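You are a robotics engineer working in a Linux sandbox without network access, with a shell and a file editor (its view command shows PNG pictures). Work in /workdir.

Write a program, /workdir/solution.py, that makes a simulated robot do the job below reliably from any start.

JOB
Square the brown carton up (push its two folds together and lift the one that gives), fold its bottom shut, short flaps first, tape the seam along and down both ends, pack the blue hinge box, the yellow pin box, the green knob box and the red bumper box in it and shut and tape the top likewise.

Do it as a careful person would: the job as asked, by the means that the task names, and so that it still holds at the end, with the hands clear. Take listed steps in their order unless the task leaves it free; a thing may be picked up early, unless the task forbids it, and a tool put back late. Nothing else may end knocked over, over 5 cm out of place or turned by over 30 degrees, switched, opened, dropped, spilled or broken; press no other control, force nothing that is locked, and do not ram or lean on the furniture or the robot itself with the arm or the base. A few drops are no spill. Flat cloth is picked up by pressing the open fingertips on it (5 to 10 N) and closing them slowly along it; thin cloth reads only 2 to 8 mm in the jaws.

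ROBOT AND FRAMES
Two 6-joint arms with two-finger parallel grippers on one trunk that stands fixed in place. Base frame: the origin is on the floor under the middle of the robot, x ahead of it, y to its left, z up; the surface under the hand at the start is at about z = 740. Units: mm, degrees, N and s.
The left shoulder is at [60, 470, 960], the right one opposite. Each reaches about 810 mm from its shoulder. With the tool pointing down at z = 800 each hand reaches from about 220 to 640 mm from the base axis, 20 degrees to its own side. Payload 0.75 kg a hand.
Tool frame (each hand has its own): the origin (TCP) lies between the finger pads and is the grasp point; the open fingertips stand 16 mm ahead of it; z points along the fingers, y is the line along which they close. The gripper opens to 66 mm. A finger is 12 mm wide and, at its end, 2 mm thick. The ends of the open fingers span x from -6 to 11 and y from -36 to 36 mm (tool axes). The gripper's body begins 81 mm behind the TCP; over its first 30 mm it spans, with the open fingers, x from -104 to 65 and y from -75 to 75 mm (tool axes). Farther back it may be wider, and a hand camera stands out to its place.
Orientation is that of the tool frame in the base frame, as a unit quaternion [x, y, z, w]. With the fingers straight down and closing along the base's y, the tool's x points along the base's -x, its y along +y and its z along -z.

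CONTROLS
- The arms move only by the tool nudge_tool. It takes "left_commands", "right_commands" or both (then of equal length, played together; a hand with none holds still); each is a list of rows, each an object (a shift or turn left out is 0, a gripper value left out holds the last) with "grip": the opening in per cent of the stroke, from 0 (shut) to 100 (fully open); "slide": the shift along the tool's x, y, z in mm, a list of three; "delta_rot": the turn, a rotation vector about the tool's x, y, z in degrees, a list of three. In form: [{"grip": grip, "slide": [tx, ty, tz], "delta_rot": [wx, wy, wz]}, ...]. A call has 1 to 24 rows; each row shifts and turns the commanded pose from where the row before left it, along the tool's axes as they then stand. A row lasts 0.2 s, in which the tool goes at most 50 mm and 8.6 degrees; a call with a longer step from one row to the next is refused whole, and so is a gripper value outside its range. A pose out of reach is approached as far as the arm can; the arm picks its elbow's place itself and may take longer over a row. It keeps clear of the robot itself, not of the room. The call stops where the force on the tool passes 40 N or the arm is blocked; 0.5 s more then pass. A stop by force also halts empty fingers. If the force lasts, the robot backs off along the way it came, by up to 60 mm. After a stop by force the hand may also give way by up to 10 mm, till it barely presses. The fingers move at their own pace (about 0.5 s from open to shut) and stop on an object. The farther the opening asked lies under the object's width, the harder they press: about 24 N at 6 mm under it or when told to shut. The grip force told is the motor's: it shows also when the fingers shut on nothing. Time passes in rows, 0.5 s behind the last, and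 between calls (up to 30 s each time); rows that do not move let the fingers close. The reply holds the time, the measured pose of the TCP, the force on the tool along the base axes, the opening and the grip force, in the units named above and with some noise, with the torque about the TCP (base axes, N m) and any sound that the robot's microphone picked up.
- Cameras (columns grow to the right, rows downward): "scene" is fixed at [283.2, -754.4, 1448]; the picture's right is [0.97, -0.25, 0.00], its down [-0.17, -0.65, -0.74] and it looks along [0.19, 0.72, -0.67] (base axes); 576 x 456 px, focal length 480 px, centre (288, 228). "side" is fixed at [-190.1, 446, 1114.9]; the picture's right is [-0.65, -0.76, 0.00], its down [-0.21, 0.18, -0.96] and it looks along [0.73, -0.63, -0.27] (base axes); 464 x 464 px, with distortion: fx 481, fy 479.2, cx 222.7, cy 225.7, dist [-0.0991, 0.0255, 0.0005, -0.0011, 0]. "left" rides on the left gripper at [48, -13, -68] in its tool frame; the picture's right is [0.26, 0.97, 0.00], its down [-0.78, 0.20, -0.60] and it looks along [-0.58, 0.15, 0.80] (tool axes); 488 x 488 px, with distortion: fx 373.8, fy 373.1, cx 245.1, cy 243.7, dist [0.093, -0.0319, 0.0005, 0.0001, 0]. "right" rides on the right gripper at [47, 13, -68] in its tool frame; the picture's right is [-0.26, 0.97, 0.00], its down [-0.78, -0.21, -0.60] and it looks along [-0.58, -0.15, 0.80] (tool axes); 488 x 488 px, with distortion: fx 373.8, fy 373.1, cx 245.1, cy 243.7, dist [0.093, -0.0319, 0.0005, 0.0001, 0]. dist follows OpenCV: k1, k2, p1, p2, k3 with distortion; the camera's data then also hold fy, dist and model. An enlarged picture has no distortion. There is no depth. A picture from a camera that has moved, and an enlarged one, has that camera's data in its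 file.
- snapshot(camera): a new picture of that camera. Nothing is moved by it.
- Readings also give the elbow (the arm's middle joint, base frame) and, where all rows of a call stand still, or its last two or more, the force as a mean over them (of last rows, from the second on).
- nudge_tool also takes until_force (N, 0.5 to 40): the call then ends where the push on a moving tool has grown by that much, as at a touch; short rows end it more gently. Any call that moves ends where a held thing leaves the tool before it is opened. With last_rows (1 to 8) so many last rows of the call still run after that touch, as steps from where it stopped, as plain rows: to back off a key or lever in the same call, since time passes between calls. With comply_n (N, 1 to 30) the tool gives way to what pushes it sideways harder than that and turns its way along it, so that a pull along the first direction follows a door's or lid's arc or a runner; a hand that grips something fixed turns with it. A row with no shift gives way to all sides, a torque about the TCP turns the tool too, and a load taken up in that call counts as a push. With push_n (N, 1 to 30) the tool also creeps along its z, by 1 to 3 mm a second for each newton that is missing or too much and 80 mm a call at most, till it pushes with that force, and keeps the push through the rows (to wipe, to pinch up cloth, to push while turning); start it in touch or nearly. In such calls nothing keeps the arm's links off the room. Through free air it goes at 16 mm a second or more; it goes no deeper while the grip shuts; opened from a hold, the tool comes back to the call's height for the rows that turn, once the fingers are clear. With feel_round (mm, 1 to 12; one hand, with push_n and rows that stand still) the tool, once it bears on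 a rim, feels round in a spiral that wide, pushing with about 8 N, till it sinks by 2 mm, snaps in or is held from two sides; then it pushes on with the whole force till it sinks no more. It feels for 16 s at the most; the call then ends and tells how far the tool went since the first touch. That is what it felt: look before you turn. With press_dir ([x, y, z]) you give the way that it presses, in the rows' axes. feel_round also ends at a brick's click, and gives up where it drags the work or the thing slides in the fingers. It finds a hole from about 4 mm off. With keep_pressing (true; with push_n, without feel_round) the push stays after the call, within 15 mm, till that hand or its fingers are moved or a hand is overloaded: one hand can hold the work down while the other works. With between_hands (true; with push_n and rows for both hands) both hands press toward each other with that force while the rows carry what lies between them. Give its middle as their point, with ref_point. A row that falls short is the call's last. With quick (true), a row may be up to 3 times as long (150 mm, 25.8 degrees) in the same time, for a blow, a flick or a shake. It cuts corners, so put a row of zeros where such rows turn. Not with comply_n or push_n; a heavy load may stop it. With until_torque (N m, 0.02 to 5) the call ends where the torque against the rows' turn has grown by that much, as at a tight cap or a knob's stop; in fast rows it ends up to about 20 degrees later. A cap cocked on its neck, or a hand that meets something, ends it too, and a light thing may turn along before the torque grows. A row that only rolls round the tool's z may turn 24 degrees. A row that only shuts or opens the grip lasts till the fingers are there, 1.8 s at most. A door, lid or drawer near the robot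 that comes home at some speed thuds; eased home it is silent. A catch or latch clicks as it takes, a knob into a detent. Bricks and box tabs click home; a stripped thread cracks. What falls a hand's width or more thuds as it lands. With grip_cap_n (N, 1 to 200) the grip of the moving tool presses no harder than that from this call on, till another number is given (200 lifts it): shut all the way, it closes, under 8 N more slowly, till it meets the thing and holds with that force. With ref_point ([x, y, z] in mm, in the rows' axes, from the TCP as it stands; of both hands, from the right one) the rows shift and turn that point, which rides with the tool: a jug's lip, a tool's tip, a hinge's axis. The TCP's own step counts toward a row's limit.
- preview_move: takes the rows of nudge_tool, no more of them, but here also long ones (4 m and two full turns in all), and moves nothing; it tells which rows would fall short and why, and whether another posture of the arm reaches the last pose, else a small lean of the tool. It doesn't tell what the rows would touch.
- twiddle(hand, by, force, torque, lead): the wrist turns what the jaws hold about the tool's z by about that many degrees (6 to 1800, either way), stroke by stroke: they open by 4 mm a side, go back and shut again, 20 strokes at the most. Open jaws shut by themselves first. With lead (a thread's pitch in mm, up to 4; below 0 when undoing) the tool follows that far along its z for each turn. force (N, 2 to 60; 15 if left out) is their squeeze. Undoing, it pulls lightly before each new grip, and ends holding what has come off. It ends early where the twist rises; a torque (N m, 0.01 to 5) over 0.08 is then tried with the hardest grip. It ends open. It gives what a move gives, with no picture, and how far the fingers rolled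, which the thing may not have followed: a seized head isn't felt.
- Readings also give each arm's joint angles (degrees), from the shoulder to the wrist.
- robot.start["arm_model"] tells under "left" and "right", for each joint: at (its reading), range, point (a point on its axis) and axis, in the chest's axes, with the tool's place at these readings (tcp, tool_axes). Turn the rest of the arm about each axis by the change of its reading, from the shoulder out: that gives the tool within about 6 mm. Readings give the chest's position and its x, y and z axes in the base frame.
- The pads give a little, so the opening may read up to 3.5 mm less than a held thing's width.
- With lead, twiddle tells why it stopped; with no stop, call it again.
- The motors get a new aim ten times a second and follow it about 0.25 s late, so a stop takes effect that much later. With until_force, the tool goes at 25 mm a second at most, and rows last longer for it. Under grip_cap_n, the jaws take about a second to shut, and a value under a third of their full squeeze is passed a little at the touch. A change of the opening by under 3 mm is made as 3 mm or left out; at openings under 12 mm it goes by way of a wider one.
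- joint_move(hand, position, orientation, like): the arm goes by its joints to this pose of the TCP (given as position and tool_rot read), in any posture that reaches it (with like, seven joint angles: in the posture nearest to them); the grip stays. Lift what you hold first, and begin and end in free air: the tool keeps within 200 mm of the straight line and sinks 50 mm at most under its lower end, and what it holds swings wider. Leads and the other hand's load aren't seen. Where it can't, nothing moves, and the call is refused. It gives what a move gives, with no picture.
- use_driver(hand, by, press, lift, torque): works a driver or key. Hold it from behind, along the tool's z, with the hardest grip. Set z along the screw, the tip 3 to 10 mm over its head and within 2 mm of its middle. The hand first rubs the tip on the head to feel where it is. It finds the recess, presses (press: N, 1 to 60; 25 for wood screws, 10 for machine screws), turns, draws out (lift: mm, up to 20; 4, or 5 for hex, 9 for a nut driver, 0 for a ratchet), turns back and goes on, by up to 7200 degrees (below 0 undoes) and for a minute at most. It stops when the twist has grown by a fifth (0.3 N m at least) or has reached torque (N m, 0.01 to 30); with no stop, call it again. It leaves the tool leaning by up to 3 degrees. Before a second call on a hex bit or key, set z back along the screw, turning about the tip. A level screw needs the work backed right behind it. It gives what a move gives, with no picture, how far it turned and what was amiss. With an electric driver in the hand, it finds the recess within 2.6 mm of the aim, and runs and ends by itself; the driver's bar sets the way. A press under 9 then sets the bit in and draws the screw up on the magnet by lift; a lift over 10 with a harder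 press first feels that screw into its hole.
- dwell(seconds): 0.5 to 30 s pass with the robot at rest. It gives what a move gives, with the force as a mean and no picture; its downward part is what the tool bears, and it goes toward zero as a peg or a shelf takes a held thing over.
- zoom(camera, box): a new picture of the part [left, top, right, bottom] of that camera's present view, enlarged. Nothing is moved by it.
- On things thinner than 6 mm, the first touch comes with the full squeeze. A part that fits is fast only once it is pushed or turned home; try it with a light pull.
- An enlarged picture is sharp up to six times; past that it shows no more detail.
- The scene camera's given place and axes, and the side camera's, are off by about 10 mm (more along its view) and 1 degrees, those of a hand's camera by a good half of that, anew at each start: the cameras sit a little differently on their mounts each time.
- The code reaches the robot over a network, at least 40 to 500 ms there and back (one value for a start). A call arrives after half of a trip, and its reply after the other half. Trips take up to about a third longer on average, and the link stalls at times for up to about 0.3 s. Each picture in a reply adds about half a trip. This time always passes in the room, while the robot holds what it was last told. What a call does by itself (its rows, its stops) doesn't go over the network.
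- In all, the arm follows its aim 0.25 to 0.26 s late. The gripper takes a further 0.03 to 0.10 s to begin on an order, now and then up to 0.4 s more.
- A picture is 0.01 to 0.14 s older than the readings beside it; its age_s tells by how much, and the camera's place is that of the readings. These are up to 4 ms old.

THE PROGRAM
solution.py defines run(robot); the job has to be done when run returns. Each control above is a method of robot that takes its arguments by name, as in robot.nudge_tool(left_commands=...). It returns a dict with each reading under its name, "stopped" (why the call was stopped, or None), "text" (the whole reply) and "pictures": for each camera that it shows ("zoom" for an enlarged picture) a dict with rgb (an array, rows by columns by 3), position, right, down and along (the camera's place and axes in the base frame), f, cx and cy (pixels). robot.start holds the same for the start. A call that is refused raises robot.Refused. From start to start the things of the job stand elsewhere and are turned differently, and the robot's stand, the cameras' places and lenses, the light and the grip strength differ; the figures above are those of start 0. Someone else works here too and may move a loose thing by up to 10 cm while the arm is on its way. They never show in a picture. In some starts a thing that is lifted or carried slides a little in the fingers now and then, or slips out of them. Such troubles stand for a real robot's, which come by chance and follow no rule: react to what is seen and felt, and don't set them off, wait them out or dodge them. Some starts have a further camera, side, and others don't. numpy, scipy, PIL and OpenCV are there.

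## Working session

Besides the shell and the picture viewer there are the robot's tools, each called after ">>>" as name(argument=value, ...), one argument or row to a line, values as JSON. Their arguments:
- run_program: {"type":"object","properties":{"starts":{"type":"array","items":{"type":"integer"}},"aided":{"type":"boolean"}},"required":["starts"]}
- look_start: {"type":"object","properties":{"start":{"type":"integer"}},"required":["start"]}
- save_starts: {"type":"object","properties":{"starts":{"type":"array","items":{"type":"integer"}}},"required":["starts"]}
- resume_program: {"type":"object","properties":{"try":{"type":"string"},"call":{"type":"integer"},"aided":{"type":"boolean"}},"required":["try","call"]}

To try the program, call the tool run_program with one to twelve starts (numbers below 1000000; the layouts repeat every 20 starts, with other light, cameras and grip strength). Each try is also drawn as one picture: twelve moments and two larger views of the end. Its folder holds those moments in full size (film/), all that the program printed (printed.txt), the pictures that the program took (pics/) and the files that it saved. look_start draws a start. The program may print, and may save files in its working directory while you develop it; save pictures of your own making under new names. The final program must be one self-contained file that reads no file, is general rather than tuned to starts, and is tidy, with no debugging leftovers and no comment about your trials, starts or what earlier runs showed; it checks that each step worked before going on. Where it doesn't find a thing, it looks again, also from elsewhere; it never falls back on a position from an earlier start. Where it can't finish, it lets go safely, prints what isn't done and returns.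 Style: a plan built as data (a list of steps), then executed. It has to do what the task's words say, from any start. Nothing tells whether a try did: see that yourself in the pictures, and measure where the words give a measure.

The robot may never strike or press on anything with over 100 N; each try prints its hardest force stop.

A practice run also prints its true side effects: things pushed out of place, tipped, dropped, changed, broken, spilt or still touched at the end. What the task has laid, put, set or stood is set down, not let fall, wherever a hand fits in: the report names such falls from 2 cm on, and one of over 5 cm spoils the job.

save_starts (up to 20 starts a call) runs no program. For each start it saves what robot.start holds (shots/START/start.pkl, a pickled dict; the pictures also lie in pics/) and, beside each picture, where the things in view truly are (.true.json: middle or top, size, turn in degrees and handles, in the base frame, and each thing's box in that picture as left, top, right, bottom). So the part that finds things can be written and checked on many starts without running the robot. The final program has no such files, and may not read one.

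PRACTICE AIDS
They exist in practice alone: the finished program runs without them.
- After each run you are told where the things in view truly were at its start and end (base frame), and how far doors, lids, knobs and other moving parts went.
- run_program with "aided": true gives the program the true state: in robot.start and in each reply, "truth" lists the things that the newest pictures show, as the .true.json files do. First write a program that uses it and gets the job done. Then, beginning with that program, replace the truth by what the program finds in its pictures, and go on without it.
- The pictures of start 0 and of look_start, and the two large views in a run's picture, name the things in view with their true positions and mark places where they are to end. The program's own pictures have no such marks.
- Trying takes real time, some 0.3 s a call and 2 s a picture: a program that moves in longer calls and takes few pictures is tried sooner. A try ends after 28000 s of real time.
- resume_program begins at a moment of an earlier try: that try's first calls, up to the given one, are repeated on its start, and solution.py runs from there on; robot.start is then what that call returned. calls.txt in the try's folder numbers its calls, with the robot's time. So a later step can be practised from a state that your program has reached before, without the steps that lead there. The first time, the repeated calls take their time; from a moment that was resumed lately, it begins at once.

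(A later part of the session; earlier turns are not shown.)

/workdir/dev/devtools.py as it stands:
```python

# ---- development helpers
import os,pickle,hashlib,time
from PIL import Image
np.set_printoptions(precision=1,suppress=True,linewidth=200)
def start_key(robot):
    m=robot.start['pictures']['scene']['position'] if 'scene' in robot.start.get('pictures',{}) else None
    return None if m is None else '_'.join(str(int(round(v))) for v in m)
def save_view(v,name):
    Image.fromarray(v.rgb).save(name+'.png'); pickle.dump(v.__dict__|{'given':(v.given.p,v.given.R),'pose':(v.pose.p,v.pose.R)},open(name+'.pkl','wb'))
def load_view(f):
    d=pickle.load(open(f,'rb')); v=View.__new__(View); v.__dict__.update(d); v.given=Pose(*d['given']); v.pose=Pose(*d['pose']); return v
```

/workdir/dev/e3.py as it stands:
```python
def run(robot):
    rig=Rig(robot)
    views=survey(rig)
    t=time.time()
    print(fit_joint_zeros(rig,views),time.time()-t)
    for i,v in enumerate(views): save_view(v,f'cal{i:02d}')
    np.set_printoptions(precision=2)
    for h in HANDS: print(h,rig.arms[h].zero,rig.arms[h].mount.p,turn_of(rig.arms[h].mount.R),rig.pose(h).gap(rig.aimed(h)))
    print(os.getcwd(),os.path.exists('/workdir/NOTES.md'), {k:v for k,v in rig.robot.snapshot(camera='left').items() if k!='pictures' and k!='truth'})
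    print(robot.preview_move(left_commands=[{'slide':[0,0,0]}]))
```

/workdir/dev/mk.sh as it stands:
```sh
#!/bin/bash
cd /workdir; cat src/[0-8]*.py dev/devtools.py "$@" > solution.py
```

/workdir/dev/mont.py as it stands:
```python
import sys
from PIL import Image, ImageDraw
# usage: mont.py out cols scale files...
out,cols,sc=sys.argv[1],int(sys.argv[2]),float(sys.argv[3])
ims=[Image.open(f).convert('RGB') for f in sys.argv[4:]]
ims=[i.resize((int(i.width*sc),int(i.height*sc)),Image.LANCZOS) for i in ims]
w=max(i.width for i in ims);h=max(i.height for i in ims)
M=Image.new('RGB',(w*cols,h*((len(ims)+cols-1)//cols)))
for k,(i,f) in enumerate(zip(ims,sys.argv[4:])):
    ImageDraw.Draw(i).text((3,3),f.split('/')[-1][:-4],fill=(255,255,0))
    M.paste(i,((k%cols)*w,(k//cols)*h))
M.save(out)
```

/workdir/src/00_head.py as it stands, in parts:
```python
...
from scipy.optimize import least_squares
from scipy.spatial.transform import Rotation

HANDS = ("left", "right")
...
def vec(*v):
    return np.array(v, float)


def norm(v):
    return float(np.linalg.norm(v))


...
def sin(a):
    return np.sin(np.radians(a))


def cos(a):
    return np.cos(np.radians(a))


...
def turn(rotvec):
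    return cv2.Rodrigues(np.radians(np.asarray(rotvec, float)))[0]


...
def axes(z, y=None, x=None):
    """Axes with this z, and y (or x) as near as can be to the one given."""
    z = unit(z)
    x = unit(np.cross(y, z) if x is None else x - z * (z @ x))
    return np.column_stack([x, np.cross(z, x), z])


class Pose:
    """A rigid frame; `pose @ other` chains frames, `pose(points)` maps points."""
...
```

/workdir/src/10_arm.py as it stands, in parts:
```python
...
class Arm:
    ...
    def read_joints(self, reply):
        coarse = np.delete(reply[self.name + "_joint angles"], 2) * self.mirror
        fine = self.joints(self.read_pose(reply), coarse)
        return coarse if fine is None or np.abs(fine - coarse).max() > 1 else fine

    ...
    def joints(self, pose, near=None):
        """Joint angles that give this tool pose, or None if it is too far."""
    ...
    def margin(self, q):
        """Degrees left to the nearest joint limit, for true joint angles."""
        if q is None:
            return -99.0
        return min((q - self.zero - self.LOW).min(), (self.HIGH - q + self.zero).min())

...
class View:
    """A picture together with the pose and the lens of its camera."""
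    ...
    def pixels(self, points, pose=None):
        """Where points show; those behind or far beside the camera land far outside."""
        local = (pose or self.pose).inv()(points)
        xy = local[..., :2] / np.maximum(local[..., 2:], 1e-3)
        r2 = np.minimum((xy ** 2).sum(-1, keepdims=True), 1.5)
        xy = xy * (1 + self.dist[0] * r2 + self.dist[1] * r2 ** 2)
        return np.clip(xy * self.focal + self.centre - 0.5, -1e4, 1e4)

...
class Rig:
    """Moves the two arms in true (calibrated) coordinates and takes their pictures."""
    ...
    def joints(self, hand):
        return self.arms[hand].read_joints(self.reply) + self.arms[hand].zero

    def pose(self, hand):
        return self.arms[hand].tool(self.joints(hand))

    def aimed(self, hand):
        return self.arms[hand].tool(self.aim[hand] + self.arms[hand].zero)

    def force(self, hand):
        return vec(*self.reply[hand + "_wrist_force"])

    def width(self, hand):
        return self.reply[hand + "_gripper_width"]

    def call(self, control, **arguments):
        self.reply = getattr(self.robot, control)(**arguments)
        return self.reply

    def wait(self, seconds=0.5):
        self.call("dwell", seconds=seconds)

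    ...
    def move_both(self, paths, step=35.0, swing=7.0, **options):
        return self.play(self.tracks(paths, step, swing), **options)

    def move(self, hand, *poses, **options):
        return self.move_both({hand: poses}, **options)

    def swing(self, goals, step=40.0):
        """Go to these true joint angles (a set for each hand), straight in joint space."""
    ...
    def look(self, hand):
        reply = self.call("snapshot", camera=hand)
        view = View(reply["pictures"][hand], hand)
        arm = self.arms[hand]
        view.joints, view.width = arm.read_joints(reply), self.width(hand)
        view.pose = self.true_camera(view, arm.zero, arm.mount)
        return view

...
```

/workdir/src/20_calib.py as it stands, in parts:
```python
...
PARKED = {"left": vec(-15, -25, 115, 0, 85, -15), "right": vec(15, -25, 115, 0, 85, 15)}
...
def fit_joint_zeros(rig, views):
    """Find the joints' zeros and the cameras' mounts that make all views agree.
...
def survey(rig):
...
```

>>> run_program(
  starts=[17],
)

```text
start 17: the program crashed; ended at 9 s after 4 calls; force stops 0; side effects: none; picture: runs/008_start17/film.png
truly, at the start (base frame, mm): brown carton middle [440.0, -150.0, 742.0], turned -90.0 degrees; blue hinge box middle [395.0, 180.0, 769.0], turned -90.0 degrees; brown carton inside top [395.0, -150.0, 828.0], turned -90.0 degrees; yellow pin box middle [395.0, 65.0, 764.0], turned -90.0 degrees; green knob box middle [485.0, 180.0, 769.0], turned -90.0 degrees; red bumper box middle [485.0, 65.0, 761.0], turned -90.0 degrees; spares board middle [440.0, 125.0, 744.0], turned -90.0 degrees; brown carton left bottom flap middle [350.0, -115.0, 749.0], turned to 0.0 degrees (shut 90.0, open 0.0); brown carton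 front bottom flap middle [346.0, -150.0, 742.0], turned to 0.0 degrees (shut 90.0, open 0.0); brown carton left wall middle [440.0, -115.0, 749.0], turned to 2.0 degrees (shut 90.0, open 0.0); brown carton back bottom flap middle [346.0, -320.0, 752.0], turned to 0.0 degrees (shut 90.0, open 0.0); brown carton back wall middle [440.0, -320.0, 752.0], turned to 178.0 degrees (shut 90.0, open 0.0); brown carton right bottom flap middle [350.0, -355.0, 745.0], turned to -0.0 degrees (shut 90.0, open 0.0); brown carton left top flap middle [530.0, -115.0, 749.0], turned to 0.0 degrees (shut 90.0, open 0.0); brown carton front top flap middle [534.0, -150.0, 742.0], turned to 0.0 degrees (shut 90.0, open 0.0); brown carton right wall middle [440.0, -355.0, 745.0], turned to 2.0 degrees (shut 90.0, open 0.0)
truly, at the end (base frame, mm): brown carton middle [440.0, -150.0, 742.0], turned -90.0 degrees; blue hinge box middle [395.0, 180.0, 769.0], turned -90.0 degrees; brown carton inside top [395.0, -150.0, 828.0], turned -90.0 degrees; yellow pin box middle [395.0, 65.0, 764.0], turned -90.0 degrees; green knob box middle [485.0, 180.0, 769.0], turned -90.0 degrees; red bumper box middle [485.0, 65.0, 761.0], turned -90.0 degrees; brown carton right bottom flap middle [350.0, -355.0, 745.0], turned to -0.0 degrees (shut 90.0, open 0.0); brown carton back bottom flap middle [346.0, -320.0, 752.0], turned to 0.0 degrees (shut 90.0, open 0.0); brown carton right wall middle [440.0, -355.0, 745.0], turned to 2.0 degrees (shut 90.0, open 0.0); brown carton back wall middle [440.0, -320.0, 752.0], turned to 178.0 degrees (shut 90.0, open 0.0); red tape gun middle [470.0, -550.0, 769.0], turned 10.0 degrees; brown carton right top flap middle [530.0, -355.0, 745.0], turned to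 -0.0 degrees (shut 90.0, open 0.0); brown carton back top flap middle [534.0, -320.0, 752.0], turned to 0.0 degrees (shut 90.0, open 0.0); brown carton front bottom flap middle [346.0, -150.0, 742.0], turned to 0.0 degrees (shut 90.0, open 0.0); brown carton left bottom flap middle [350.0, -115.0, 749.0], turned to 0.0 degrees (shut 90.0, open 0.0); spares board middle [440.0, 125.0, 744.0], turned -90.0 degrees
truly, parts that move: brown carton left bottom flap turns from 90 (shut) to 0 (open) degrees: 0 at the start, 0 to 0 on the way, 0 at the end; brown carton front bottom flap turns from 90 (shut) to 0 (open) degrees: 0 at the start, 0 to 0 on the way, 0 at the end; brown carton left wall turns from 90 (shut) to 0 (open) degrees: 2 at the start, 2 to 2 on the way, 2 at the end; brown carton back bottom flap turns from 90 (shut) to 0 (open) degrees: 0 at the start, 0 to 0 on the way, 0 at the end; brown carton back wall turns from 90 (shut) to 0 (open) degrees: 178 at the start, 178 to 178 on the way, 178 at the end; brown carton right bottom flap turns from 90 (shut) to 0 (open) degrees: -0 at the start, -0 to -0 on the way, -0 at the end; brown carton left top flap turns from 90 (shut) to 0 (open) degrees: 0 at the start, 0 to 0 on the way, 0 at the end; brown carton front top flap turns from 90 (shut) to 0 (open) degrees: 0 at the start, 0 to 0 on the way, 0 at the end
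Traceback (most recent call last):
  File "solution.py", line 498, in run
    views=survey(rig)
  File "solution.py", line 480, in survey
    views.append(rig.look(hand))
                 ~~~~~~~~^^^^^^
  File "solution.py", line 339, in look
    view.joints, view.width = arm.read_joints(reply), self.width(hand)
                              ~~~~~~~~~~~~~~~^^^^^^^
  File "solution.py", line 148, in read_joints
    coarse = np.delete(reply[self.name + "_joint angles"], 2) * self.mirror
                       ~~~~~^^^^^^^^^^^^^^^^^^^^^^^^^^^^^
KeyError: 'left_joint angles'
```

```bash
cd /workdir; python3 - <<'E'
s=open('src/10_arm.py').read()
s=s.replace('''        reply = self.call("snapshot", camera=hand)
        view = View(reply["pictures"][hand], hand)
''','''        view = View(self.robot.snapshot(camera=hand)["pictures"][hand], hand)
''').replace("arm.read_joints(reply), self.width(hand)","arm.read_joints(self.reply), self.width(hand)")
open('src/10_arm.py','w').write(s)
E
dev/mk.sh dev/e3.py
```

```text
(no output)
```

>>> run_program(
  starts=[17],
)

```text
start 17: the program ran to its end; ended at 79 s after 42 calls; force stops 0; side effects: none; picture: runs/009_start17/film.png
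truly, at the start (base frame, mm): brown carton middle [440.0, -150.0, 742.0], turned -90.0 degrees; blue hinge box middle [395.0, 180.0, 769.0], turned -90.0 degrees; brown carton inside top [395.0, -150.0, 828.0], turned -90.0 degrees; yellow pin box middle [395.0, 65.0, 764.0], turned -90.0 degrees; green knob box middle [485.0, 180.0, 769.0], turned -90.0 degrees; red bumper box middle [485.0, 65.0, 761.0], turned -90.0 degrees; spares board middle [440.0, 125.0, 744.0], turned -90.0 degrees; brown carton left bottom flap middle [350.0, -115.0, 749.0], turned to 0.0 degrees (shut 90.0, open 0.0); brown carton front bottom flap middle [346.0, -150.0, 742.0], turned to 0.0 degrees (shut 90.0, open 0.0); brown carton left wall middle [440.0, -115.0, 749.0], turned to 2.0 degrees (shut 90.0, open 0.0); brown carton back bottom flap middle [346.0, -320.0, 752.0], turned to 0.0 degrees (shut 90.0, open 0.0); brown carton back wall middle [440.0, -320.0, 752.0], turned to 178.0 degrees (shut 90.0, open 0.0); brown carton right bottom flap middle [350.0, -355.0, 745.0], turned to -0.0 degrees (shut 90.0, open 0.0); brown carton left top flap middle [530.0, -115.0, 749.0], turned to 0.0 degrees (shut 90.0, open 0.0); brown carton front top flap middle [534.0, -150.0, 742.0], turned to 0.0 degrees (shut 90.0, open 0.0); brown carton right wall middle [440.0, -355.0, 745.0], turned to 2.0 degrees (shut 90.0, open 0.0)
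truly, at the end (base frame, mm): brown carton middle [440.0, -150.0, 742.0], turned -90.0 degrees; blue hinge box middle [395.0, 180.0, 769.0], turned -90.0 degrees; brown carton inside top [395.0, -150.0, 828.0], turned -90.0 degrees; yellow pin box middle [395.0, 65.0, 764.0], turned -90.0 degrees; green knob box middle [485.0, 180.0, 769.0], turned -90.0 degrees; red bumper box middle [485.0, 65.0, 761.0], turned -90.0 degrees; brown carton right bottom flap middle [350.0, -355.0, 745.0], turned to -0.0 degrees (shut 90.0, open 0.0); brown carton back bottom flap middle [346.0, -320.0, 752.0], turned to 0.0 degrees (shut 90.0, open 0.0); brown carton right wall middle [440.0, -355.0, 745.0], turned to 2.0 degrees (shut 90.0, open 0.0); brown carton back wall middle [440.0, -320.0, 752.0], turned to 178.0 degrees (shut 90.0, open 0.0); red tape gun middle [470.0, -550.0, 769.0], turned 10.0 degrees; brown carton right top flap middle [530.0, -355.0, 745.0], turned to -0.0 degrees (shut 90.0, open 0.0); brown carton back top flap middle [534.0, -320.0, 752.0], turned to 0.0 degrees (shut 90.0, open 0.0); brown carton front bottom flap middle [346.0, -150.0, 742.0], turned to 0.0 degrees (shut 90.0, open 0.0); brown carton left bottom flap middle [350.0, -115.0, 749.0], turned to 0.0 degrees (shut 90.0, open 0.0); spares board middle [440.0, 125.0, 744.0], turned -90.0 degrees
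truly, parts that move: brown carton left bottom flap turns from 90 (shut) to 0 (open) degrees: 0 at the start, 0 to 0 on the way, 0 at the end; brown carton front bottom flap turns from 90 (shut) to 0 (open) degrees: 0 at the start, 0 to 0 on the way, 0 at the end; brown carton left wall turns from 90 (shut) to 0 (open) degrees: 2 at the start, 2 to 2 on the way, 2 at the end; brown carton back bottom flap turns from 90 (shut) to 0 (open) degrees: 0 at the start, 0 to 0 on the way, 0 at the end; brown carton back wall turns from 90 (shut) to 0 (open) degrees: 178 at the start, 178 to 178 on the way, 178 at the end; brown carton right bottom flap turns from 90 (shut) to 0 (open) degrees: -0 at the start, -0 to -0 on the way, -0 at the end; brown carton left top flap turns from 90 (shut) to 0 (open) degrees: 0 at the start, 0 to 0 on the way, 0 at the end; brown carton front top flap turns from 90 (shut) to 0 (open) degrees: 0 at the start, 0 to 0 on the way, 0 at the end
{'left': 2960, 'right': 3230} 2.9209346771240234
left [ 0.13  0.26 -0.01  0.63  1.91  3.31] [ 8.33 -2.23 10.53] [ 0.41  0.37 -0.34] (2.684780943344735, 0.8007324836755745)
right [ 0.36  0.16 -0.25 -0.01  0.9  -5.29] [-4.34  0.36  4.94] [-0.04 -0.04  0.28] (2.791265497297803, 0.7838324599257889)
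/workdir/runs/009_start17 True {'stopped': None, 'text': 'taken', 'taken': ''}
{'stopped': None, 'text': 'every row is in reach', 'every row is in reach': '', 'pictures': {}}
```

```bash
cd /workdir
cat >> dev/devtools.py <<'E'
class Counting:
    def __init__(s,robot,n=0): s._r=robot; s.n=n; s.start=robot.start; s.Refused=robot.Refused; s.truth=robot.start.get('truth')
    def __getattr__(s,name):
        f=getattr(s._r,name)
        def g(**kw):
            s.n+=1; r=f(**kw)
            if r.get('truth'): s.truth=r['truth']
            if r.get('stopped'): print(f'   #{s.n} stopped:',r['stopped'])
            for k in r:
                if 'sound' in k or 'heard' in k: print(f'   #{s.n}',k,r[k])
            return r
        return g
def start_no(): return os.getcwd().split('start')[-1].split('_')[0]
def dev_rig(robot):
    rig=Rig(Counting(robot)); f=f'/workdir/cal/{start_no()}.pk'
    if os.path.exists(f):
        for h,(z,p,R) in pickle.load(open(f,'rb')).items(): rig.arms[h].zero=z; rig.arms[h].mount=Pose(p,R)
    else:
        views=survey(rig); print(fit_joint_zeros(rig,views)); os.makedirs('/workdir/cal',exist_ok=True)
        for i,v in enumerate(views): save_view(v,f'/workdir/cal/{start_no()}_{i:02d}')
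        pickle.dump({h:(a.zero,a.mount.p,a.mount.R) for h,a in rig.arms.items()},open(f,'wb'))
    return rig
class _P(pickle.Pickler):
    def persistent_id(s,o):
        if isinstance(o,type) and globals().get(o.__name__) is o and o.__name__ not in('Rotation',): return 'c:'+o.__name__
        if isinstance(o,Counting): return 'robot'
def checkpoint(obj,name):
    rig=obj if isinstance(obj,Rig) else obj.rig
    rig.wait()
    with open(name+'.ck','wb') as f: pickle.dump(rig.robot.n,f); _P(f).dump(obj)
    print('CHECKPOINT',name,rig.robot.n)
def restore(robot,path):
    with open('/workdir/runs/'+path+'.ck','rb') as f:
        c=Counting(robot,pickle.load(f))
        class U(pickle.Unpickler):
            def persistent_load(s,i): return c if i=='robot' else globals()[i[2:]]
        return U(f).load()
def things(rig): return {t['name'].replace('brown carton ','').replace('brown ',''):t for t in rig.robot.truth or []}
def tell(rig,tag='',hands=HANDS,more=()):
    T=things(rig); s=f'#{rig.robot.n} {tag}'
    for h in hands: s+=f" {h[0].upper()}{rig.pose(h).p.round().astype(int).tolist()} e{(rig.pose(h).p-rig.aimed(h).p).round().astype(int).tolist()} F{rig.force(h).round().astype(int).tolist()} w{rig.width(h):.0f}"
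    for n in('carton',)+tuple(more):
        if n in T: t=T[n]; s+=f" | {n} {[int(v) for v in t['centre']]} y{t.get('yaw')} t{t.get('tilt')}"
    s+=' '+' '.join(f"{''.join(w[0] for w in n.split()[:2])}{t['now']:.0f}" for n,t in sorted(T.items()) if 'now' in t and n not in('back wall','left wall') and (abs(t['now'])>1))
    print(s.replace(', ',','))
def shot(rig,cam,name,at=None,size=250):
    if cam in HANDS and at is None: v=rig.look(cam); save_view(v,name); return v
    if at is None: p=rig.robot.snapshot(camera=cam)['pictures'][cam]
    else:
        v=rig.look(cam) if cam in HANDS else View(pickle.load(open(f'/workdir/shots/{int(start_no())%20}/start.pkl','rb'))['pictures'][cam],cam)
        u=v.pixels(vec(*at)); r=size*v.focal[0]/norm(vec(*at)-v.pose.p)
        H,W=v.rgb.shape[:2]
        p=rig.robot.zoom(camera=cam,box=[int(max(0,u[0]-r)),int(max(0,u[1]-r)),int(min(W,u[0]+r)),int(min(H,u[1]+r))])['pictures']['zoom']
    v=View(p,cam); save_view(v,name); return v
def tip(p,R): return Pose(vec(*p)-R@vec(3,0,16),R)
E
python3 - <<'E'
import sys,pickle,os
exec(open('src/00_head.py').read())
os.makedirs('cal',exist_ok=True)
pickle.dump({'left':(vec(.13,.26,-.01,.63,1.91,3.31),vec(8.33,-2.23,10.53),turn([.41,.37,-.34])),'right':(vec(.36,.16,-.25,-.01,.9,-5.29),vec(-4.34,.36,4.94),turn([-.04,-.04,.28]))},open('cal/17.pk','wb'))
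E
cat > dev/e4.py <<'E'
def run(robot):
    rig=dev_rig(robot)
    def RL(t): return axes(vec(0,-sin(t),-cos(t)),x=Y)
    def RR(t): return axes(vec(0,sin(t),-cos(t)),x=-Y)
    L=tip((440,-15,744),RL(28)); R=tip((440,-458,744),RR(25))
    print(rig.arms['left'].joints(L),rig.arms['right'].joints(R))
    rig.swing({'left':rig.arms['left'].joints(L+Z*150),'right':rig.arms['right'].joints(R+Z*150)})
    rig.move_both({'left':[L+Z*20],'right':[R+Z*20]}); tell(rig)
    rig.move_both({'left':[L+Z*-3],'right':[R+Z*-3]},step=8); tell(rig)
    shot(rig,'scene','s0',(440,-230,800),350)
    checkpoint(rig,'a')
    L=L+vec(0,-8,-3)
    for dy in (10,20,28):
        rig.move_both({'left':[L],'right':[R+vec(0,dy,-3)]},step=5); tell(rig)
    for a in (5,10,15,20,30,40,50,60,70,80,90,100):
        t=min(25+a*.6,70)
        p=vec(440,-270-160*cos(a),735+160*sin(a))
        rig.move('right',tip(p,RR(t)),step=10); tell(rig,a)
        if a in(20,60,90): shot(rig,'scene',f's{a}',(440,-230,800),350)
    checkpoint(rig,'b')
    rig.move('right',rig.aimed('right')+vec(0,-60,0),step=10); tell(rig)
    rig.move('right',rig.aimed('right')+vec(0,-100,0),step=10); tell(rig)
    rig.wait(10); tell(rig)
    shot(rig,'scene','s99',(440,-230,800),350)
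E
dev/mk.sh dev/e4.py
```

```text
(no output)
```

>>> run_program(
  starts=[17],
  aided=true,
)

```text
start 17: the program ran to its end; ended at 48 s after 28 calls; force stops 0; side effects: none; picture: runs/010_start17/film.png
truly, at the start (base frame, mm): brown carton middle [440.0, -150.0, 742.0], turned -90.0 degrees; blue hinge box middle [395.0, 180.0, 769.0], turned -90.0 degrees; brown carton inside top [395.0, -150.0, 828.0], turned -90.0 degrees; yellow pin box middle [395.0, 65.0, 764.0], turned -90.0 degrees; green knob box middle [485.0, 180.0, 769.0], turned -90.0 degrees; red bumper box middle [485.0, 65.0, 761.0], turned -90.0 degrees; spares board middle [440.0, 125.0, 744.0], turned -90.0 degrees; brown carton left bottom flap middle [350.0, -115.0, 749.0], turned to 0.0 degrees (shut 90.0, open 0.0); brown carton front bottom flap middle [346.0, -150.0, 742.0], turned to 0.0 degrees (shut 90.0, open 0.0); brown carton left wall middle [440.0, -115.0, 749.0], turned to 2.0 degrees (shut 90.0, open 0.0); brown carton back bottom flap middle [346.0, -320.0, 752.0], turned to 0.0 degrees (shut 90.0, open 0.0); brown carton back wall middle [440.0, -320.0, 752.0], turned to 178.0 degrees (shut 90.0, open 0.0); brown carton right bottom flap middle [350.0, -355.0, 745.0], turned to -0.0 degrees (shut 90.0, open 0.0); brown carton left top flap middle [530.0, -115.0, 749.0], turned to 0.0 degrees (shut 90.0, open 0.0); brown carton front top flap middle [534.0, -150.0, 742.0], turned to 0.0 degrees (shut 90.0, open 0.0); brown carton right wall middle [440.0, -355.0, 745.0], turned to 2.0 degrees (shut 90.0, open 0.0)
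truly, at the end (base frame, mm): brown carton middle [462.0, -114.0, 742.0], turned -90.0 degrees; blue hinge box middle [398.0, 210.0, 769.0], turned -85.0 degrees; brown carton inside top [417.0, -114.0, 829.0], turned -90.0 degrees; yellow pin box middle [409.0, 98.0, 764.0], turned -84.0 degrees; green knob box middle [488.0, 217.0, 769.0], turned -85.0 degrees; red bumper box middle [498.0, 102.0, 761.0], turned -85.0 degrees; brown carton left wall middle [462.0, -78.0, 749.0], turned to 2.0 degrees (shut 90.0, open 0.0); brown carton left top flap middle [552.0, -78.0, 748.0], turned to 0.3 degrees (shut 90.0, open 0.0); brown carton left bottom flap middle [372.0, -79.0, 748.0], turned to 0.4 degrees (shut 90.0, open 0.0); spares board middle [448.0, 160.0, 744.0], turned -85.0 degrees; brown carton front top flap middle [556.0, -113.0, 742.0], turned to 0.0 degrees (shut 90.0, open 0.0); brown carton front bottom flap middle [368.0, -114.0, 742.0], turned to -0.0 degrees (shut 90.0, open 0.0); brown carton right wall middle [462.0, -319.0, 745.0], turned to 2.0 degrees (shut 90.0, open 0.0); brown carton right bottom flap middle [372.0, -319.0, 745.0], turned to -0.1 degrees (shut 90.0, open 0.0); brown carton back wall middle [462.0, -283.0, 752.0], turned to 178.0 degrees (shut 90.0, open 0.0); red tape gun middle [468.0, -566.0, 769.0], turned 4.0 degrees
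truly, parts that move: brown carton left bottom flap turns from 90 (shut) to 0 (open) degrees: 0 at the start, 0 to 0.4 on the way, 0.4 at the end; brown carton front bottom flap turns from 90 (shut) to 0 (open) degrees: 0 at the start, 0 to 0 on the way, -0 at the end; brown carton left wall turns from 90 (shut) to 0 (open) degrees: 2 at the start, 2 to 2.1 on the way, 2 at the end; brown carton back bottom flap turns from 90 (shut) to 0 (open) degrees: 0 at the start, 0 to 0 on the way, 0 at the end; brown carton back wall turns from 90 (shut) to 0 (open) degrees: 178 at the start, 177.9 to 178 on the way, 178 at the end; brown carton right bottom flap turns from 90 (shut) to 0 (open) degrees: -0 at the start, -0.1 to 0.3 on the way, -0.1 at the end; brown carton left top flap turns from 90 (shut) to 0 (open) degrees: 0 at the start, 0 to 0.3 on the way, 0.3 at the end; brown carton front top flap turns from 90 (shut) to 0 (open) degrees: 0 at the start, 0 to 0.4 on the way, 0 at the end
46,-449,761] e[6,3,4] F[2,-1,4] w66 | carton [440,-150,742] y-90.0 t0 rw2
#7  L[442,-16,759] e[2,2,3] F[-7,9,4] w66 R[444,-444,759] e[4,-2,2] F[3,-5,4] w66 | carton [441,-147,742] y-90.0 t0 rw2
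#8  L[442,-15,759] e[2,3,3] F[-7,10,4] w66 R[445,-443,759] e[5,-9,2] F[3,-9,6] w66 | carton [441,-147,742] y-90.0 t0 rw2
#9 5 L[448,-11,759] e[8,7,3] F[-6,10,6] w66 R[442,-439,762] e[2,-5,-2] F[1,-6,0] w66 | carton [440,-142,743] y-90.0 t1 rw2
#10 10 L[449,-10,759] e[9,8,3] F[-5,10,6] w66 R[439,-438,770] e[-1,-5,-8] F[6,-7,-5] w66 | carton [439,-142,746] y-91.0 t2 rw2
#11 15 L[450,-9,759] e[10,9,3] F[-5,10,6] w66 R[439,-436,782] e[-1,-5,-9] F[4,-7,-5] w66 | carton [438,-140,751] y-91.0 t4 rw2
#12 20 L[450,-9,759] e[10,9,3] F[-5,10,6] w66 R[437,-436,795] e[-3,-8,-10] F[0,-7,-5] w66 | carton [438,-140,755] y-91.0 t5 rw2
#14 30 L[450,-9,759] e[10,9,3] F[-4,10,6] w66 R[438,-433,819] e[-2,-15,-10] F[0,-12,-3] w66 | carton [438,-139,762] y-91.0 t9 rw2
#15 40 L[451,-8,759] e[11,11,3] F[-3,10,8] w66 R[441,-428,843] e[1,-25,-7] F[1,-16,1] w66 | carton [440,-136,770] y-91.0 t13 rw2
#16 50 L[453,-5,759] e[13,13,3] F[-2,10,8] w66 R[446,-416,864] e[6,-32,-6] F[2,-20,1] w66 | carton [442,-132,777] y-90.0 t17 rw2
#17 60 L[454,-4,759] e[14,15,3] F[-4,14,10] w66 R[453,-409,884] e[13,-46,0] F[2,-26,8] w66 | carton [445,-128,783] y-89.0 t20 rw2
   #19 stopped: stopped in row 3 (right hand): the arm was blocked (hand on something outside); the commanded pose is now the measured one
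#19 70 L[454,-2,759] e[14,16,2] F[4,-2,4] w66 R[459,-405,895] e[0,0,0] F[1,-2,-1] w66 | carton [448,-125,787] y-88.0 t21 rw2
   #20 stopped: stopped in row 10 (right hand): the arm was blocked (hand on something outside); the commanded pose is now the measured one
#20 80 L[470,19,759] e[30,37,2] F[7,-4,3] w66 R[465,-380,907] e[0,0,0] F[2,0,0] w66 | carton [461,-104,790] y-90.0 t23 rw2
#21 90 L[469,19,760] e[29,38,4] F[-4,4,1] w66 R[439,-288,906] e[-1,-4,2] F[-2,-2,2] w66 | carton [461,-97,804] y-89.0 t31 rw2
#23 100 L[470,21,760] e[30,39,4] F[-4,4,2] w66 R[441,-266,902] e[1,-10,1] F[-7,-6,5] w66 | carton [462,-94,806] y-90.0 t33 rw2
CHECKPOINT b 24
#25  L[471,21,760] e[31,39,4] F[-3,4,1] w66 R[438,-313,901] e[-2,3,0] F[-6,0,3] w66 | carton [462,-99,799] y-90.0 t29 rw2
#26  L[471,20,760] e[31,38,4] F[-3,3,1] w66 R[437,-412,903] e[-3,4,2] F[-7,4,2] w66 | carton [462,-114,742] y-90.0 t0 rw2
#27  L[471,19,761] e[31,37,4] F[-2,2,1] w66 R[438,-414,903] e[-2,3,2] F[-2,2,2] w66 | carton [462,-114,742] y-90.0 t0 rw2
```

```bash
cd /workdir; head -8 runs/010_start17/printed.txt; python3 dev/mont.py tmp/a.png 3 1 runs/010_start17/s{0,20,60}.png
```

```text
[-45.5  55.2  64.1 -28.5  43.6  62.4] [ -11.4   32.1  111.6   34.4   47.1 -127.5]
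#2  L[440,-15,786] e[0,-5,7] F[0,1,4] w66 R[444,-457,782] e[4,5,3] F[0,0,5] w66 | carton [440,-150,742] y-90.0 t0 rw2
#3  L[439,-14,762] e[-1,-4,5] F[-1,0,3] w66 R[445,-454,762] e[5,8,6] F[-6,4,11] w66 | carton [440,-150,742] y-90.0 t0 rw2
CHECKPOINT a 5
#6  L[441,-16,759] e[1,2,3] F[-8,10,5] w66 R[446,-449,761] e[6,3,4] F[2,-1,4] w66 | carton [440,-150,742] y-90.0 t0 rw2
#7  L[442,-16,759] e[2,2,3] F[-7,9,4] w66 R[444,-444,759] e[4,-2,2] F[3,-5,4] w66 | carton [441,-147,742] y-90.0 t0 rw2
#8  L[442,-15,759] e[2,3,3] F[-7,10,4] w66 R[445,-443,759] e[5,-9,2] F[3,-9,6] w66 | carton [441,-147,742] y-90.0 t0 rw2
#9 5 L[448,-11,759] e[8,7,3] F[-6,10,6] w66 R[442,-439,762] e[2,-5,-2] F[1,-6,0] w66 | carton [440,-142,743] y-90.0 t1 rw2
```

View /workdir/tmp/a.png

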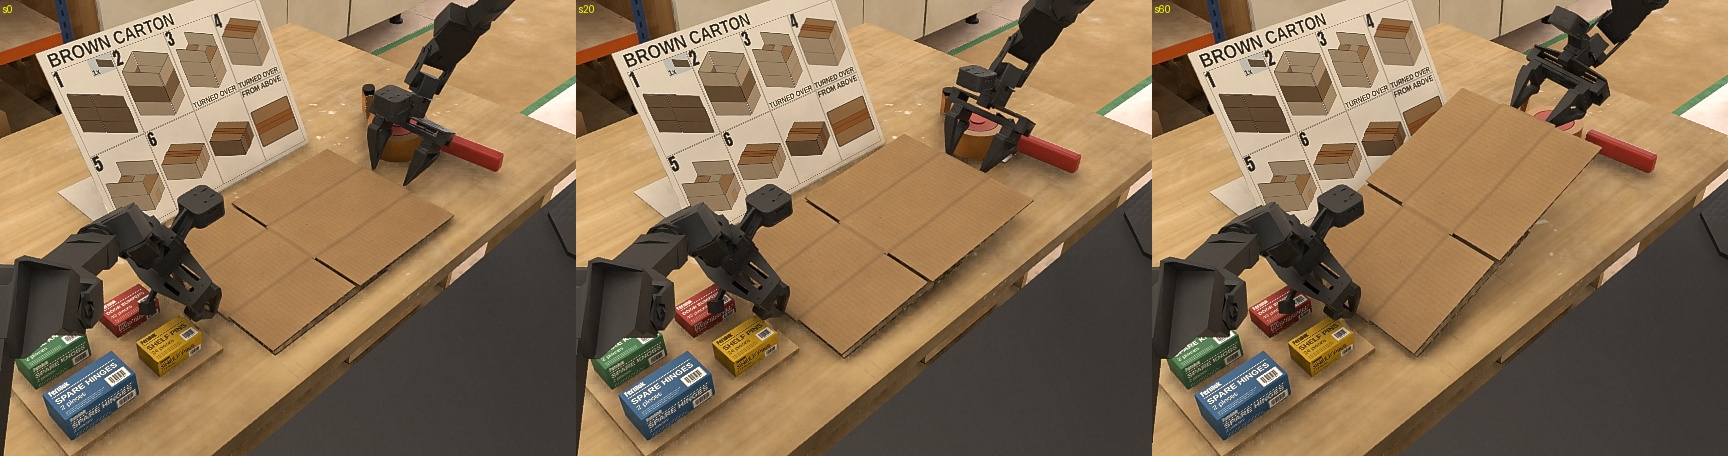

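```bash
cd /workdir; cat > dev/e5.py <<'E'
def run(robot):
    rig=restore(robot,'010_start17/a')
    L=rig.aimed('left'); R=rig.aimed('right')
    for k in range(1,9):
        ok=rig.move_both({'left':[L+vec(-4*k,-8*k,0)],'right':[R+vec(-1*k,12+7*k,1*k)]},step=4); tell(rig)
        if not ok: break
    shot(rig,'scene','s1',(440,-230,800),350)
    shot(rig,'right','r1');shot(rig,'left','l1')
    print([ (n,t['now'],t['pivot']) for n,t in things(rig).items() if 'wall' in n])
E
dev/mk.sh dev/e5.py
```

```text
(no output)
```

>>> resume_program(
  try="010_start17",
  call=5,
  aided=true,
)

```text
start 17: the program ran to its end; ended at 17 s after 9 calls; force stops 1, the hardest at 40 N; side effects: spares carton is still touched; spares carton right is still touched; spares carton left is still touched; picture: runs/011_start17/film.png
truly, at the start (base frame, mm): brown carton middle [440.0, -150.0, 742.0], turned -90.0 degrees; blue hinge box middle [395.0, 180.0, 769.0], turned -90.0 degrees; brown carton inside top [395.0, -150.0, 828.0], turned -90.0 degrees; yellow pin box middle [395.0, 65.0, 764.0], turned -90.0 degrees; green knob box middle [485.0, 180.0, 769.0], turned -90.0 degrees; red bumper box middle [485.0, 65.0, 761.0], turned -90.0 degrees; spares board middle [440.0, 125.0, 744.0], turned -90.0 degrees; brown carton left bottom flap middle [350.0, -115.0, 749.0], turned to 0.0 degrees (shut 90.0, open 0.0); brown carton front bottom flap middle [346.0, -150.0, 742.0], turned to 0.0 degrees (shut 90.0, open 0.0); brown carton left wall middle [440.0, -115.0, 749.0], turned to 2.0 degrees (shut 90.0, open 0.0); brown carton back bottom flap middle [346.0, -320.0, 752.0], turned to 0.0 degrees (shut 90.0, open 0.0); brown carton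 back wall middle [440.0, -320.0, 752.0], turned to 178.0 degrees (shut 90.0, open 0.0); brown carton right bottom flap middle [350.0, -355.0, 745.0], turned to -0.0 degrees (shut 90.0, open 0.0); brown carton left top flap middle [530.0, -115.0, 749.0], turned to 0.0 degrees (shut 90.0, open 0.0); brown carton front top flap middle [534.0, -150.0, 742.0], turned to 0.0 degrees (shut 90.0, open 0.0); brown carton right wall middle [440.0, -355.0, 745.0], turned to 2.0 degrees (shut 90.0, open 0.0)
truly, at the end (base frame, mm): brown carton middle [446.0, -149.0, 743.0], turned -91.0 degrees; blue hinge box middle [395.0, 180.0, 769.0], turned -90.0 degrees; brown carton inside top [402.0, -149.0, 830.0], turned -91.0 degrees; yellow pin box middle [395.0, 65.0, 764.0], turned -90.0 degrees; green knob box middle [485.0, 180.0, 769.0], turned -90.0 degrees; red bumper box middle [485.0, 65.0, 761.0], turned -90.0 degrees; brown carton right wall middle [441.0, -355.0, 745.0], turned to 2.0 degrees (shut 90.0, open 0.0); brown carton left wall middle [447.0, -114.0, 750.0], turned to 2.0 degrees (shut 90.0, open 0.0); red tape gun middle [468.0, -566.0, 769.0], turned 4.0 degrees; brown carton right top flap middle [530.0, -357.0, 745.0], turned to -0.0 degrees (shut 90.0, open 0.0); brown carton left top flap middle [537.0, -117.0, 749.0], turned to 0.0 degrees (shut 90.0, open 0.0); brown carton back wall middle [441.0, -319.0, 752.0], turned to 178.0 degrees (shut 90.0, open 0.0); brown carton right bottom flap middle [351.0, -352.0, 746.0], turned to -0.0 degrees (shut 90.0, open 0.0); brown carton left bottom flap middle [357.0, -112.0, 750.0], turned to 0.0 degrees (shut 90.0, open 0.0); spares board middle [440.0, 125.0, 744.0], turned -90.0 degrees; brown carton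 back top flap middle [535.0, -322.0, 752.0], turned to 0.0 degrees (shut 90.0, open 0.0)
truly, parts that move: brown carton left bottom flap turns from 90 (shut) to 0 (open) degrees: 0 at the start, 0 to 0 on the way, 0 at the end; brown carton front bottom flap turns from 90 (shut) to 0 (open) degrees: 0 at the start, 0 to 0 on the way, 0 at the end; brown carton left wall turns from 90 (shut) to 0 (open) degrees: 2 at the start, 2 to 2 on the way, 2 at the end; brown carton back bottom flap turns from 90 (shut) to 0 (open) degrees: 0 at the start, 0 to 0 on the way, 0 at the end; brown carton back wall turns from 90 (shut) to 0 (open) degrees: 178 at the start, 178 to 178 on the way, 178 at the end; brown carton right bottom flap turns from 90 (shut) to 0 (open) degrees: -0 at the start, -0 to -0 on the way, -0 at the end; brown carton left top flap turns from 90 (shut) to 0 (open) degrees: 0 at the start, 0 to 0 on the way, 0 at the end; brown carton front top flap turns from 90 (shut) to 0 (open) degrees: 0 at the start, 0 to 0 on the way, 0 at the end
#6  L[440,-14,759] e[4,4,3] F[-7,10,5] w66 R[442,-443,759] e[3,0,1] F[4,-4,5] w66 | carton [441,-146,742] y-90.0 t0 rw2
#7  L[443,-16,760] e[11,10,3] F[-8,14,7] w66 R[442,-443,759] e[4,-7,0] F[6,-8,2] w66 | carton [441,-146,743] y-90.0 t0 rw2
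#8  L[446,-16,760] e[18,18,3] F[-9,19,8] w66 R[442,-443,759] e[5,-14,-1] F[4,-10,2] w66 | carton [442,-147,743] y-91.0 t0 rw2
#9  L[447,-17,759] e[23,25,3] F[-14,29,14] w66 R[442,-443,759] e[6,-21,-2] F[6,-14,1] w66 | carton [443,-147,743] y-91.0 t0 rw2
#10  L[449,-18,759] e[29,32,3] F[-15,32,17] w66 R[442,-445,759] e[7,-30,-3] F[6,-19,1] w66 | carton [445,-148,743] y-91.0 t0 rw2
   #11 stopped: stopped in row 2 (left hand): the force on the tool passed its limit at 40 N (the readings are from after the stop); the commanded pose is now the measured one
#11  L[451,-17,759] e[0,0,0] F[8,-7,1] w66 R[441,-446,759] e[0,0,0] F[-3,-1,2] w66 | carton [446,-149,743] y-91.0 t0 rw2
[('right wall', 2.0, [443.0, -269.0, 744.0]), ('left wall', 2.0, [444.0, -199.0, 751.0]), ('back wall', 178.0, [438.0, -439.0, 750.0])]
```

```bash
cd /workdir; cat > dev/e6.py <<'E'
def look_pose(rig,h,campos,target,yhint):
    A=rig.arms[h].camera
    R=axes(vec(*target)-campos,y=vec(*yhint))@axes(A.R[:,2],y=Y).T
    return Pose(vec(*campos)-R@A.p,R)
def run(robot):
    rig=dev_rig(robot)
    rig.swing(PARKED)
    for name,c,t,yh in (('a',(235,-260,880),(304,-235,745),(0,-1,0)),('b',(290,-500,860),(390,-440,745),(0,-1,0))):
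        P=look_pose(rig,'right',c,t,yh); q=rig.arms['right'].joints(P); 
        if rig.arms['right'].margin(q)<1:
            P=look_pose(rig,'right',c,t,-vec(*yh)); q=rig.arms['right'].joints(P)
        print(q,P.p,P.R[:,2])
        rig.swing({'right':rig.arms['right'].joints(P+Z*100)}); rig.move('right',P); rig.wait()
        shot(rig,'right',name); shot(rig,'right',name+'z',t,45)
        rig.move('right',P+Z*100)
    shot(rig,'scene','s',(380,-50,745),70)
    shot(rig,'scene','s2',(304,-235,745),70)
E
dev/mk.sh dev/e6.py
```

```text
(no output)
```

>>> run_program(
  starts=[17],
  aided=true,
)

```text
start 17: the program ran to its end; ended at 23 s after 19 calls; force stops 0; side effects: none; picture: runs/012_start17/film.png
truly, at the start (base frame, mm): brown carton middle [440.0, -150.0, 742.0], turned -90.0 degrees; blue hinge box middle [395.0, 180.0, 769.0], turned -90.0 degrees; brown carton inside top [395.0, -150.0, 828.0], turned -90.0 degrees; yellow pin box middle [395.0, 65.0, 764.0], turned -90.0 degrees; green knob box middle [485.0, 180.0, 769.0], turned -90.0 degrees; red bumper box middle [485.0, 65.0, 761.0], turned -90.0 degrees; spares board middle [440.0, 125.0, 744.0], turned -90.0 degrees; brown carton left bottom flap middle [350.0, -115.0, 749.0], turned to 0.0 degrees (shut 90.0, open 0.0); brown carton front bottom flap middle [346.0, -150.0, 742.0], turned to 0.0 degrees (shut 90.0, open 0.0); brown carton left wall middle [440.0, -115.0, 749.0], turned to 2.0 degrees (shut 90.0, open 0.0); brown carton back bottom flap middle [346.0, -320.0, 752.0], turned to 0.0 degrees (shut 90.0, open 0.0); brown carton back wall middle [440.0, -320.0, 752.0], turned to 178.0 degrees (shut 90.0, open 0.0); brown carton right bottom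 flap middle [350.0, -355.0, 745.0], turned to -0.0 degrees (shut 90.0, open 0.0); brown carton left top flap middle [530.0, -115.0, 749.0], turned to 0.0 degrees (shut 90.0, open 0.0); brown carton front top flap middle [534.0, -150.0, 742.0], turned to 0.0 degrees (shut 90.0, open 0.0); brown carton right wall middle [440.0, -355.0, 745.0], turned to 2.0 degrees (shut 90.0, open 0.0)
truly, at the end (base frame, mm): brown carton middle [440.0, -150.0, 742.0], turned -90.0 degrees; blue hinge box middle [395.0, 180.0, 769.0], turned -90.0 degrees; brown carton inside top [395.0, -150.0, 828.0], turned -90.0 degrees; yellow pin box middle [395.0, 65.0, 764.0], turned -90.0 degrees; green knob box middle [485.0, 180.0, 769.0], turned -90.0 degrees; red bumper box middle [485.0, 65.0, 761.0], turned -90.0 degrees; brown carton right bottom flap middle [350.0, -355.0, 745.0], turned to -0.0 degrees (shut 90.0, open 0.0); brown carton back bottom flap middle [346.0, -320.0, 752.0], turned to 0.0 degrees (shut 90.0, open 0.0); brown carton right wall middle [440.0, -355.0, 745.0], turned to 2.0 degrees (shut 90.0, open 0.0); red tape gun middle [470.0, -550.0, 769.0], turned 10.0 degrees; brown carton back wall middle [440.0, -320.0, 752.0], turned to 178.0 degrees (shut 90.0, open 0.0); brown carton right top flap middle [530.0, -355.0, 745.0], turned to -0.0 degrees (shut 90.0, open 0.0); brown carton back top flap middle [534.0, -320.0, 752.0], turned to 0.0 degrees (shut 90.0, open 0.0); brown carton front bottom flap middle [346.0, -150.0, 742.0], turned to 0.0 degrees (shut 90.0, open 0.0); spares board middle [440.0, 125.0, 744.0], turned -90.0 degrees
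truly, parts that move: brown carton left bottom flap turns from 90 (shut) to 0 (open) degrees: 0 at the start, 0 to 0 on the way, 0 at the end; brown carton front bottom flap turns from 90 (shut) to 0 (open) degrees: 0 at the start, 0 to 0 on the way, 0 at the end; brown carton left wall turns from 90 (shut) to 0 (open) degrees: 2 at the start, 2 to 2 on the way, 2 at the end; brown carton back bottom flap turns from 90 (shut) to 0 (open) degrees: 0 at the start, 0 to 0 on the way, 0 at the end; brown carton back wall turns from 90 (shut) to 0 (open) degrees: 178 at the start, 178 to 178 on the way, 178 at the end; brown carton right bottom flap turns from 90 (shut) to 0 (open) degrees: -0 at the start, -0 to -0 on the way, -0 at the end; brown carton left top flap turns from 90 (shut) to 0 (open) degrees: 0 at the start, 0 to 0 on the way, 0 at the end; brown carton front top flap turns from 90 (shut) to 0 (open) degrees: 0 at the start, 0 to 0 on the way, 0 at the end
[ 81.3  26.3 146.2 -95.3  61.9  -7.9] [ 271.8 -245.9  813.6] [ 0.9  0.  -0.5]
[-22.3  54.1 163.8 145.9 109.5 -10.9] [ 338.7 -470.3  807.9] [ 1.   0.2 -0.2]
```

```bash
cd /workdir; python3 dev/mont.py tmp/a.png 3 1.1 runs/012_start17/{az,bz,s,s2}.png runs/011_start17/{l1,r1}.png
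```

```text
(no output)
```

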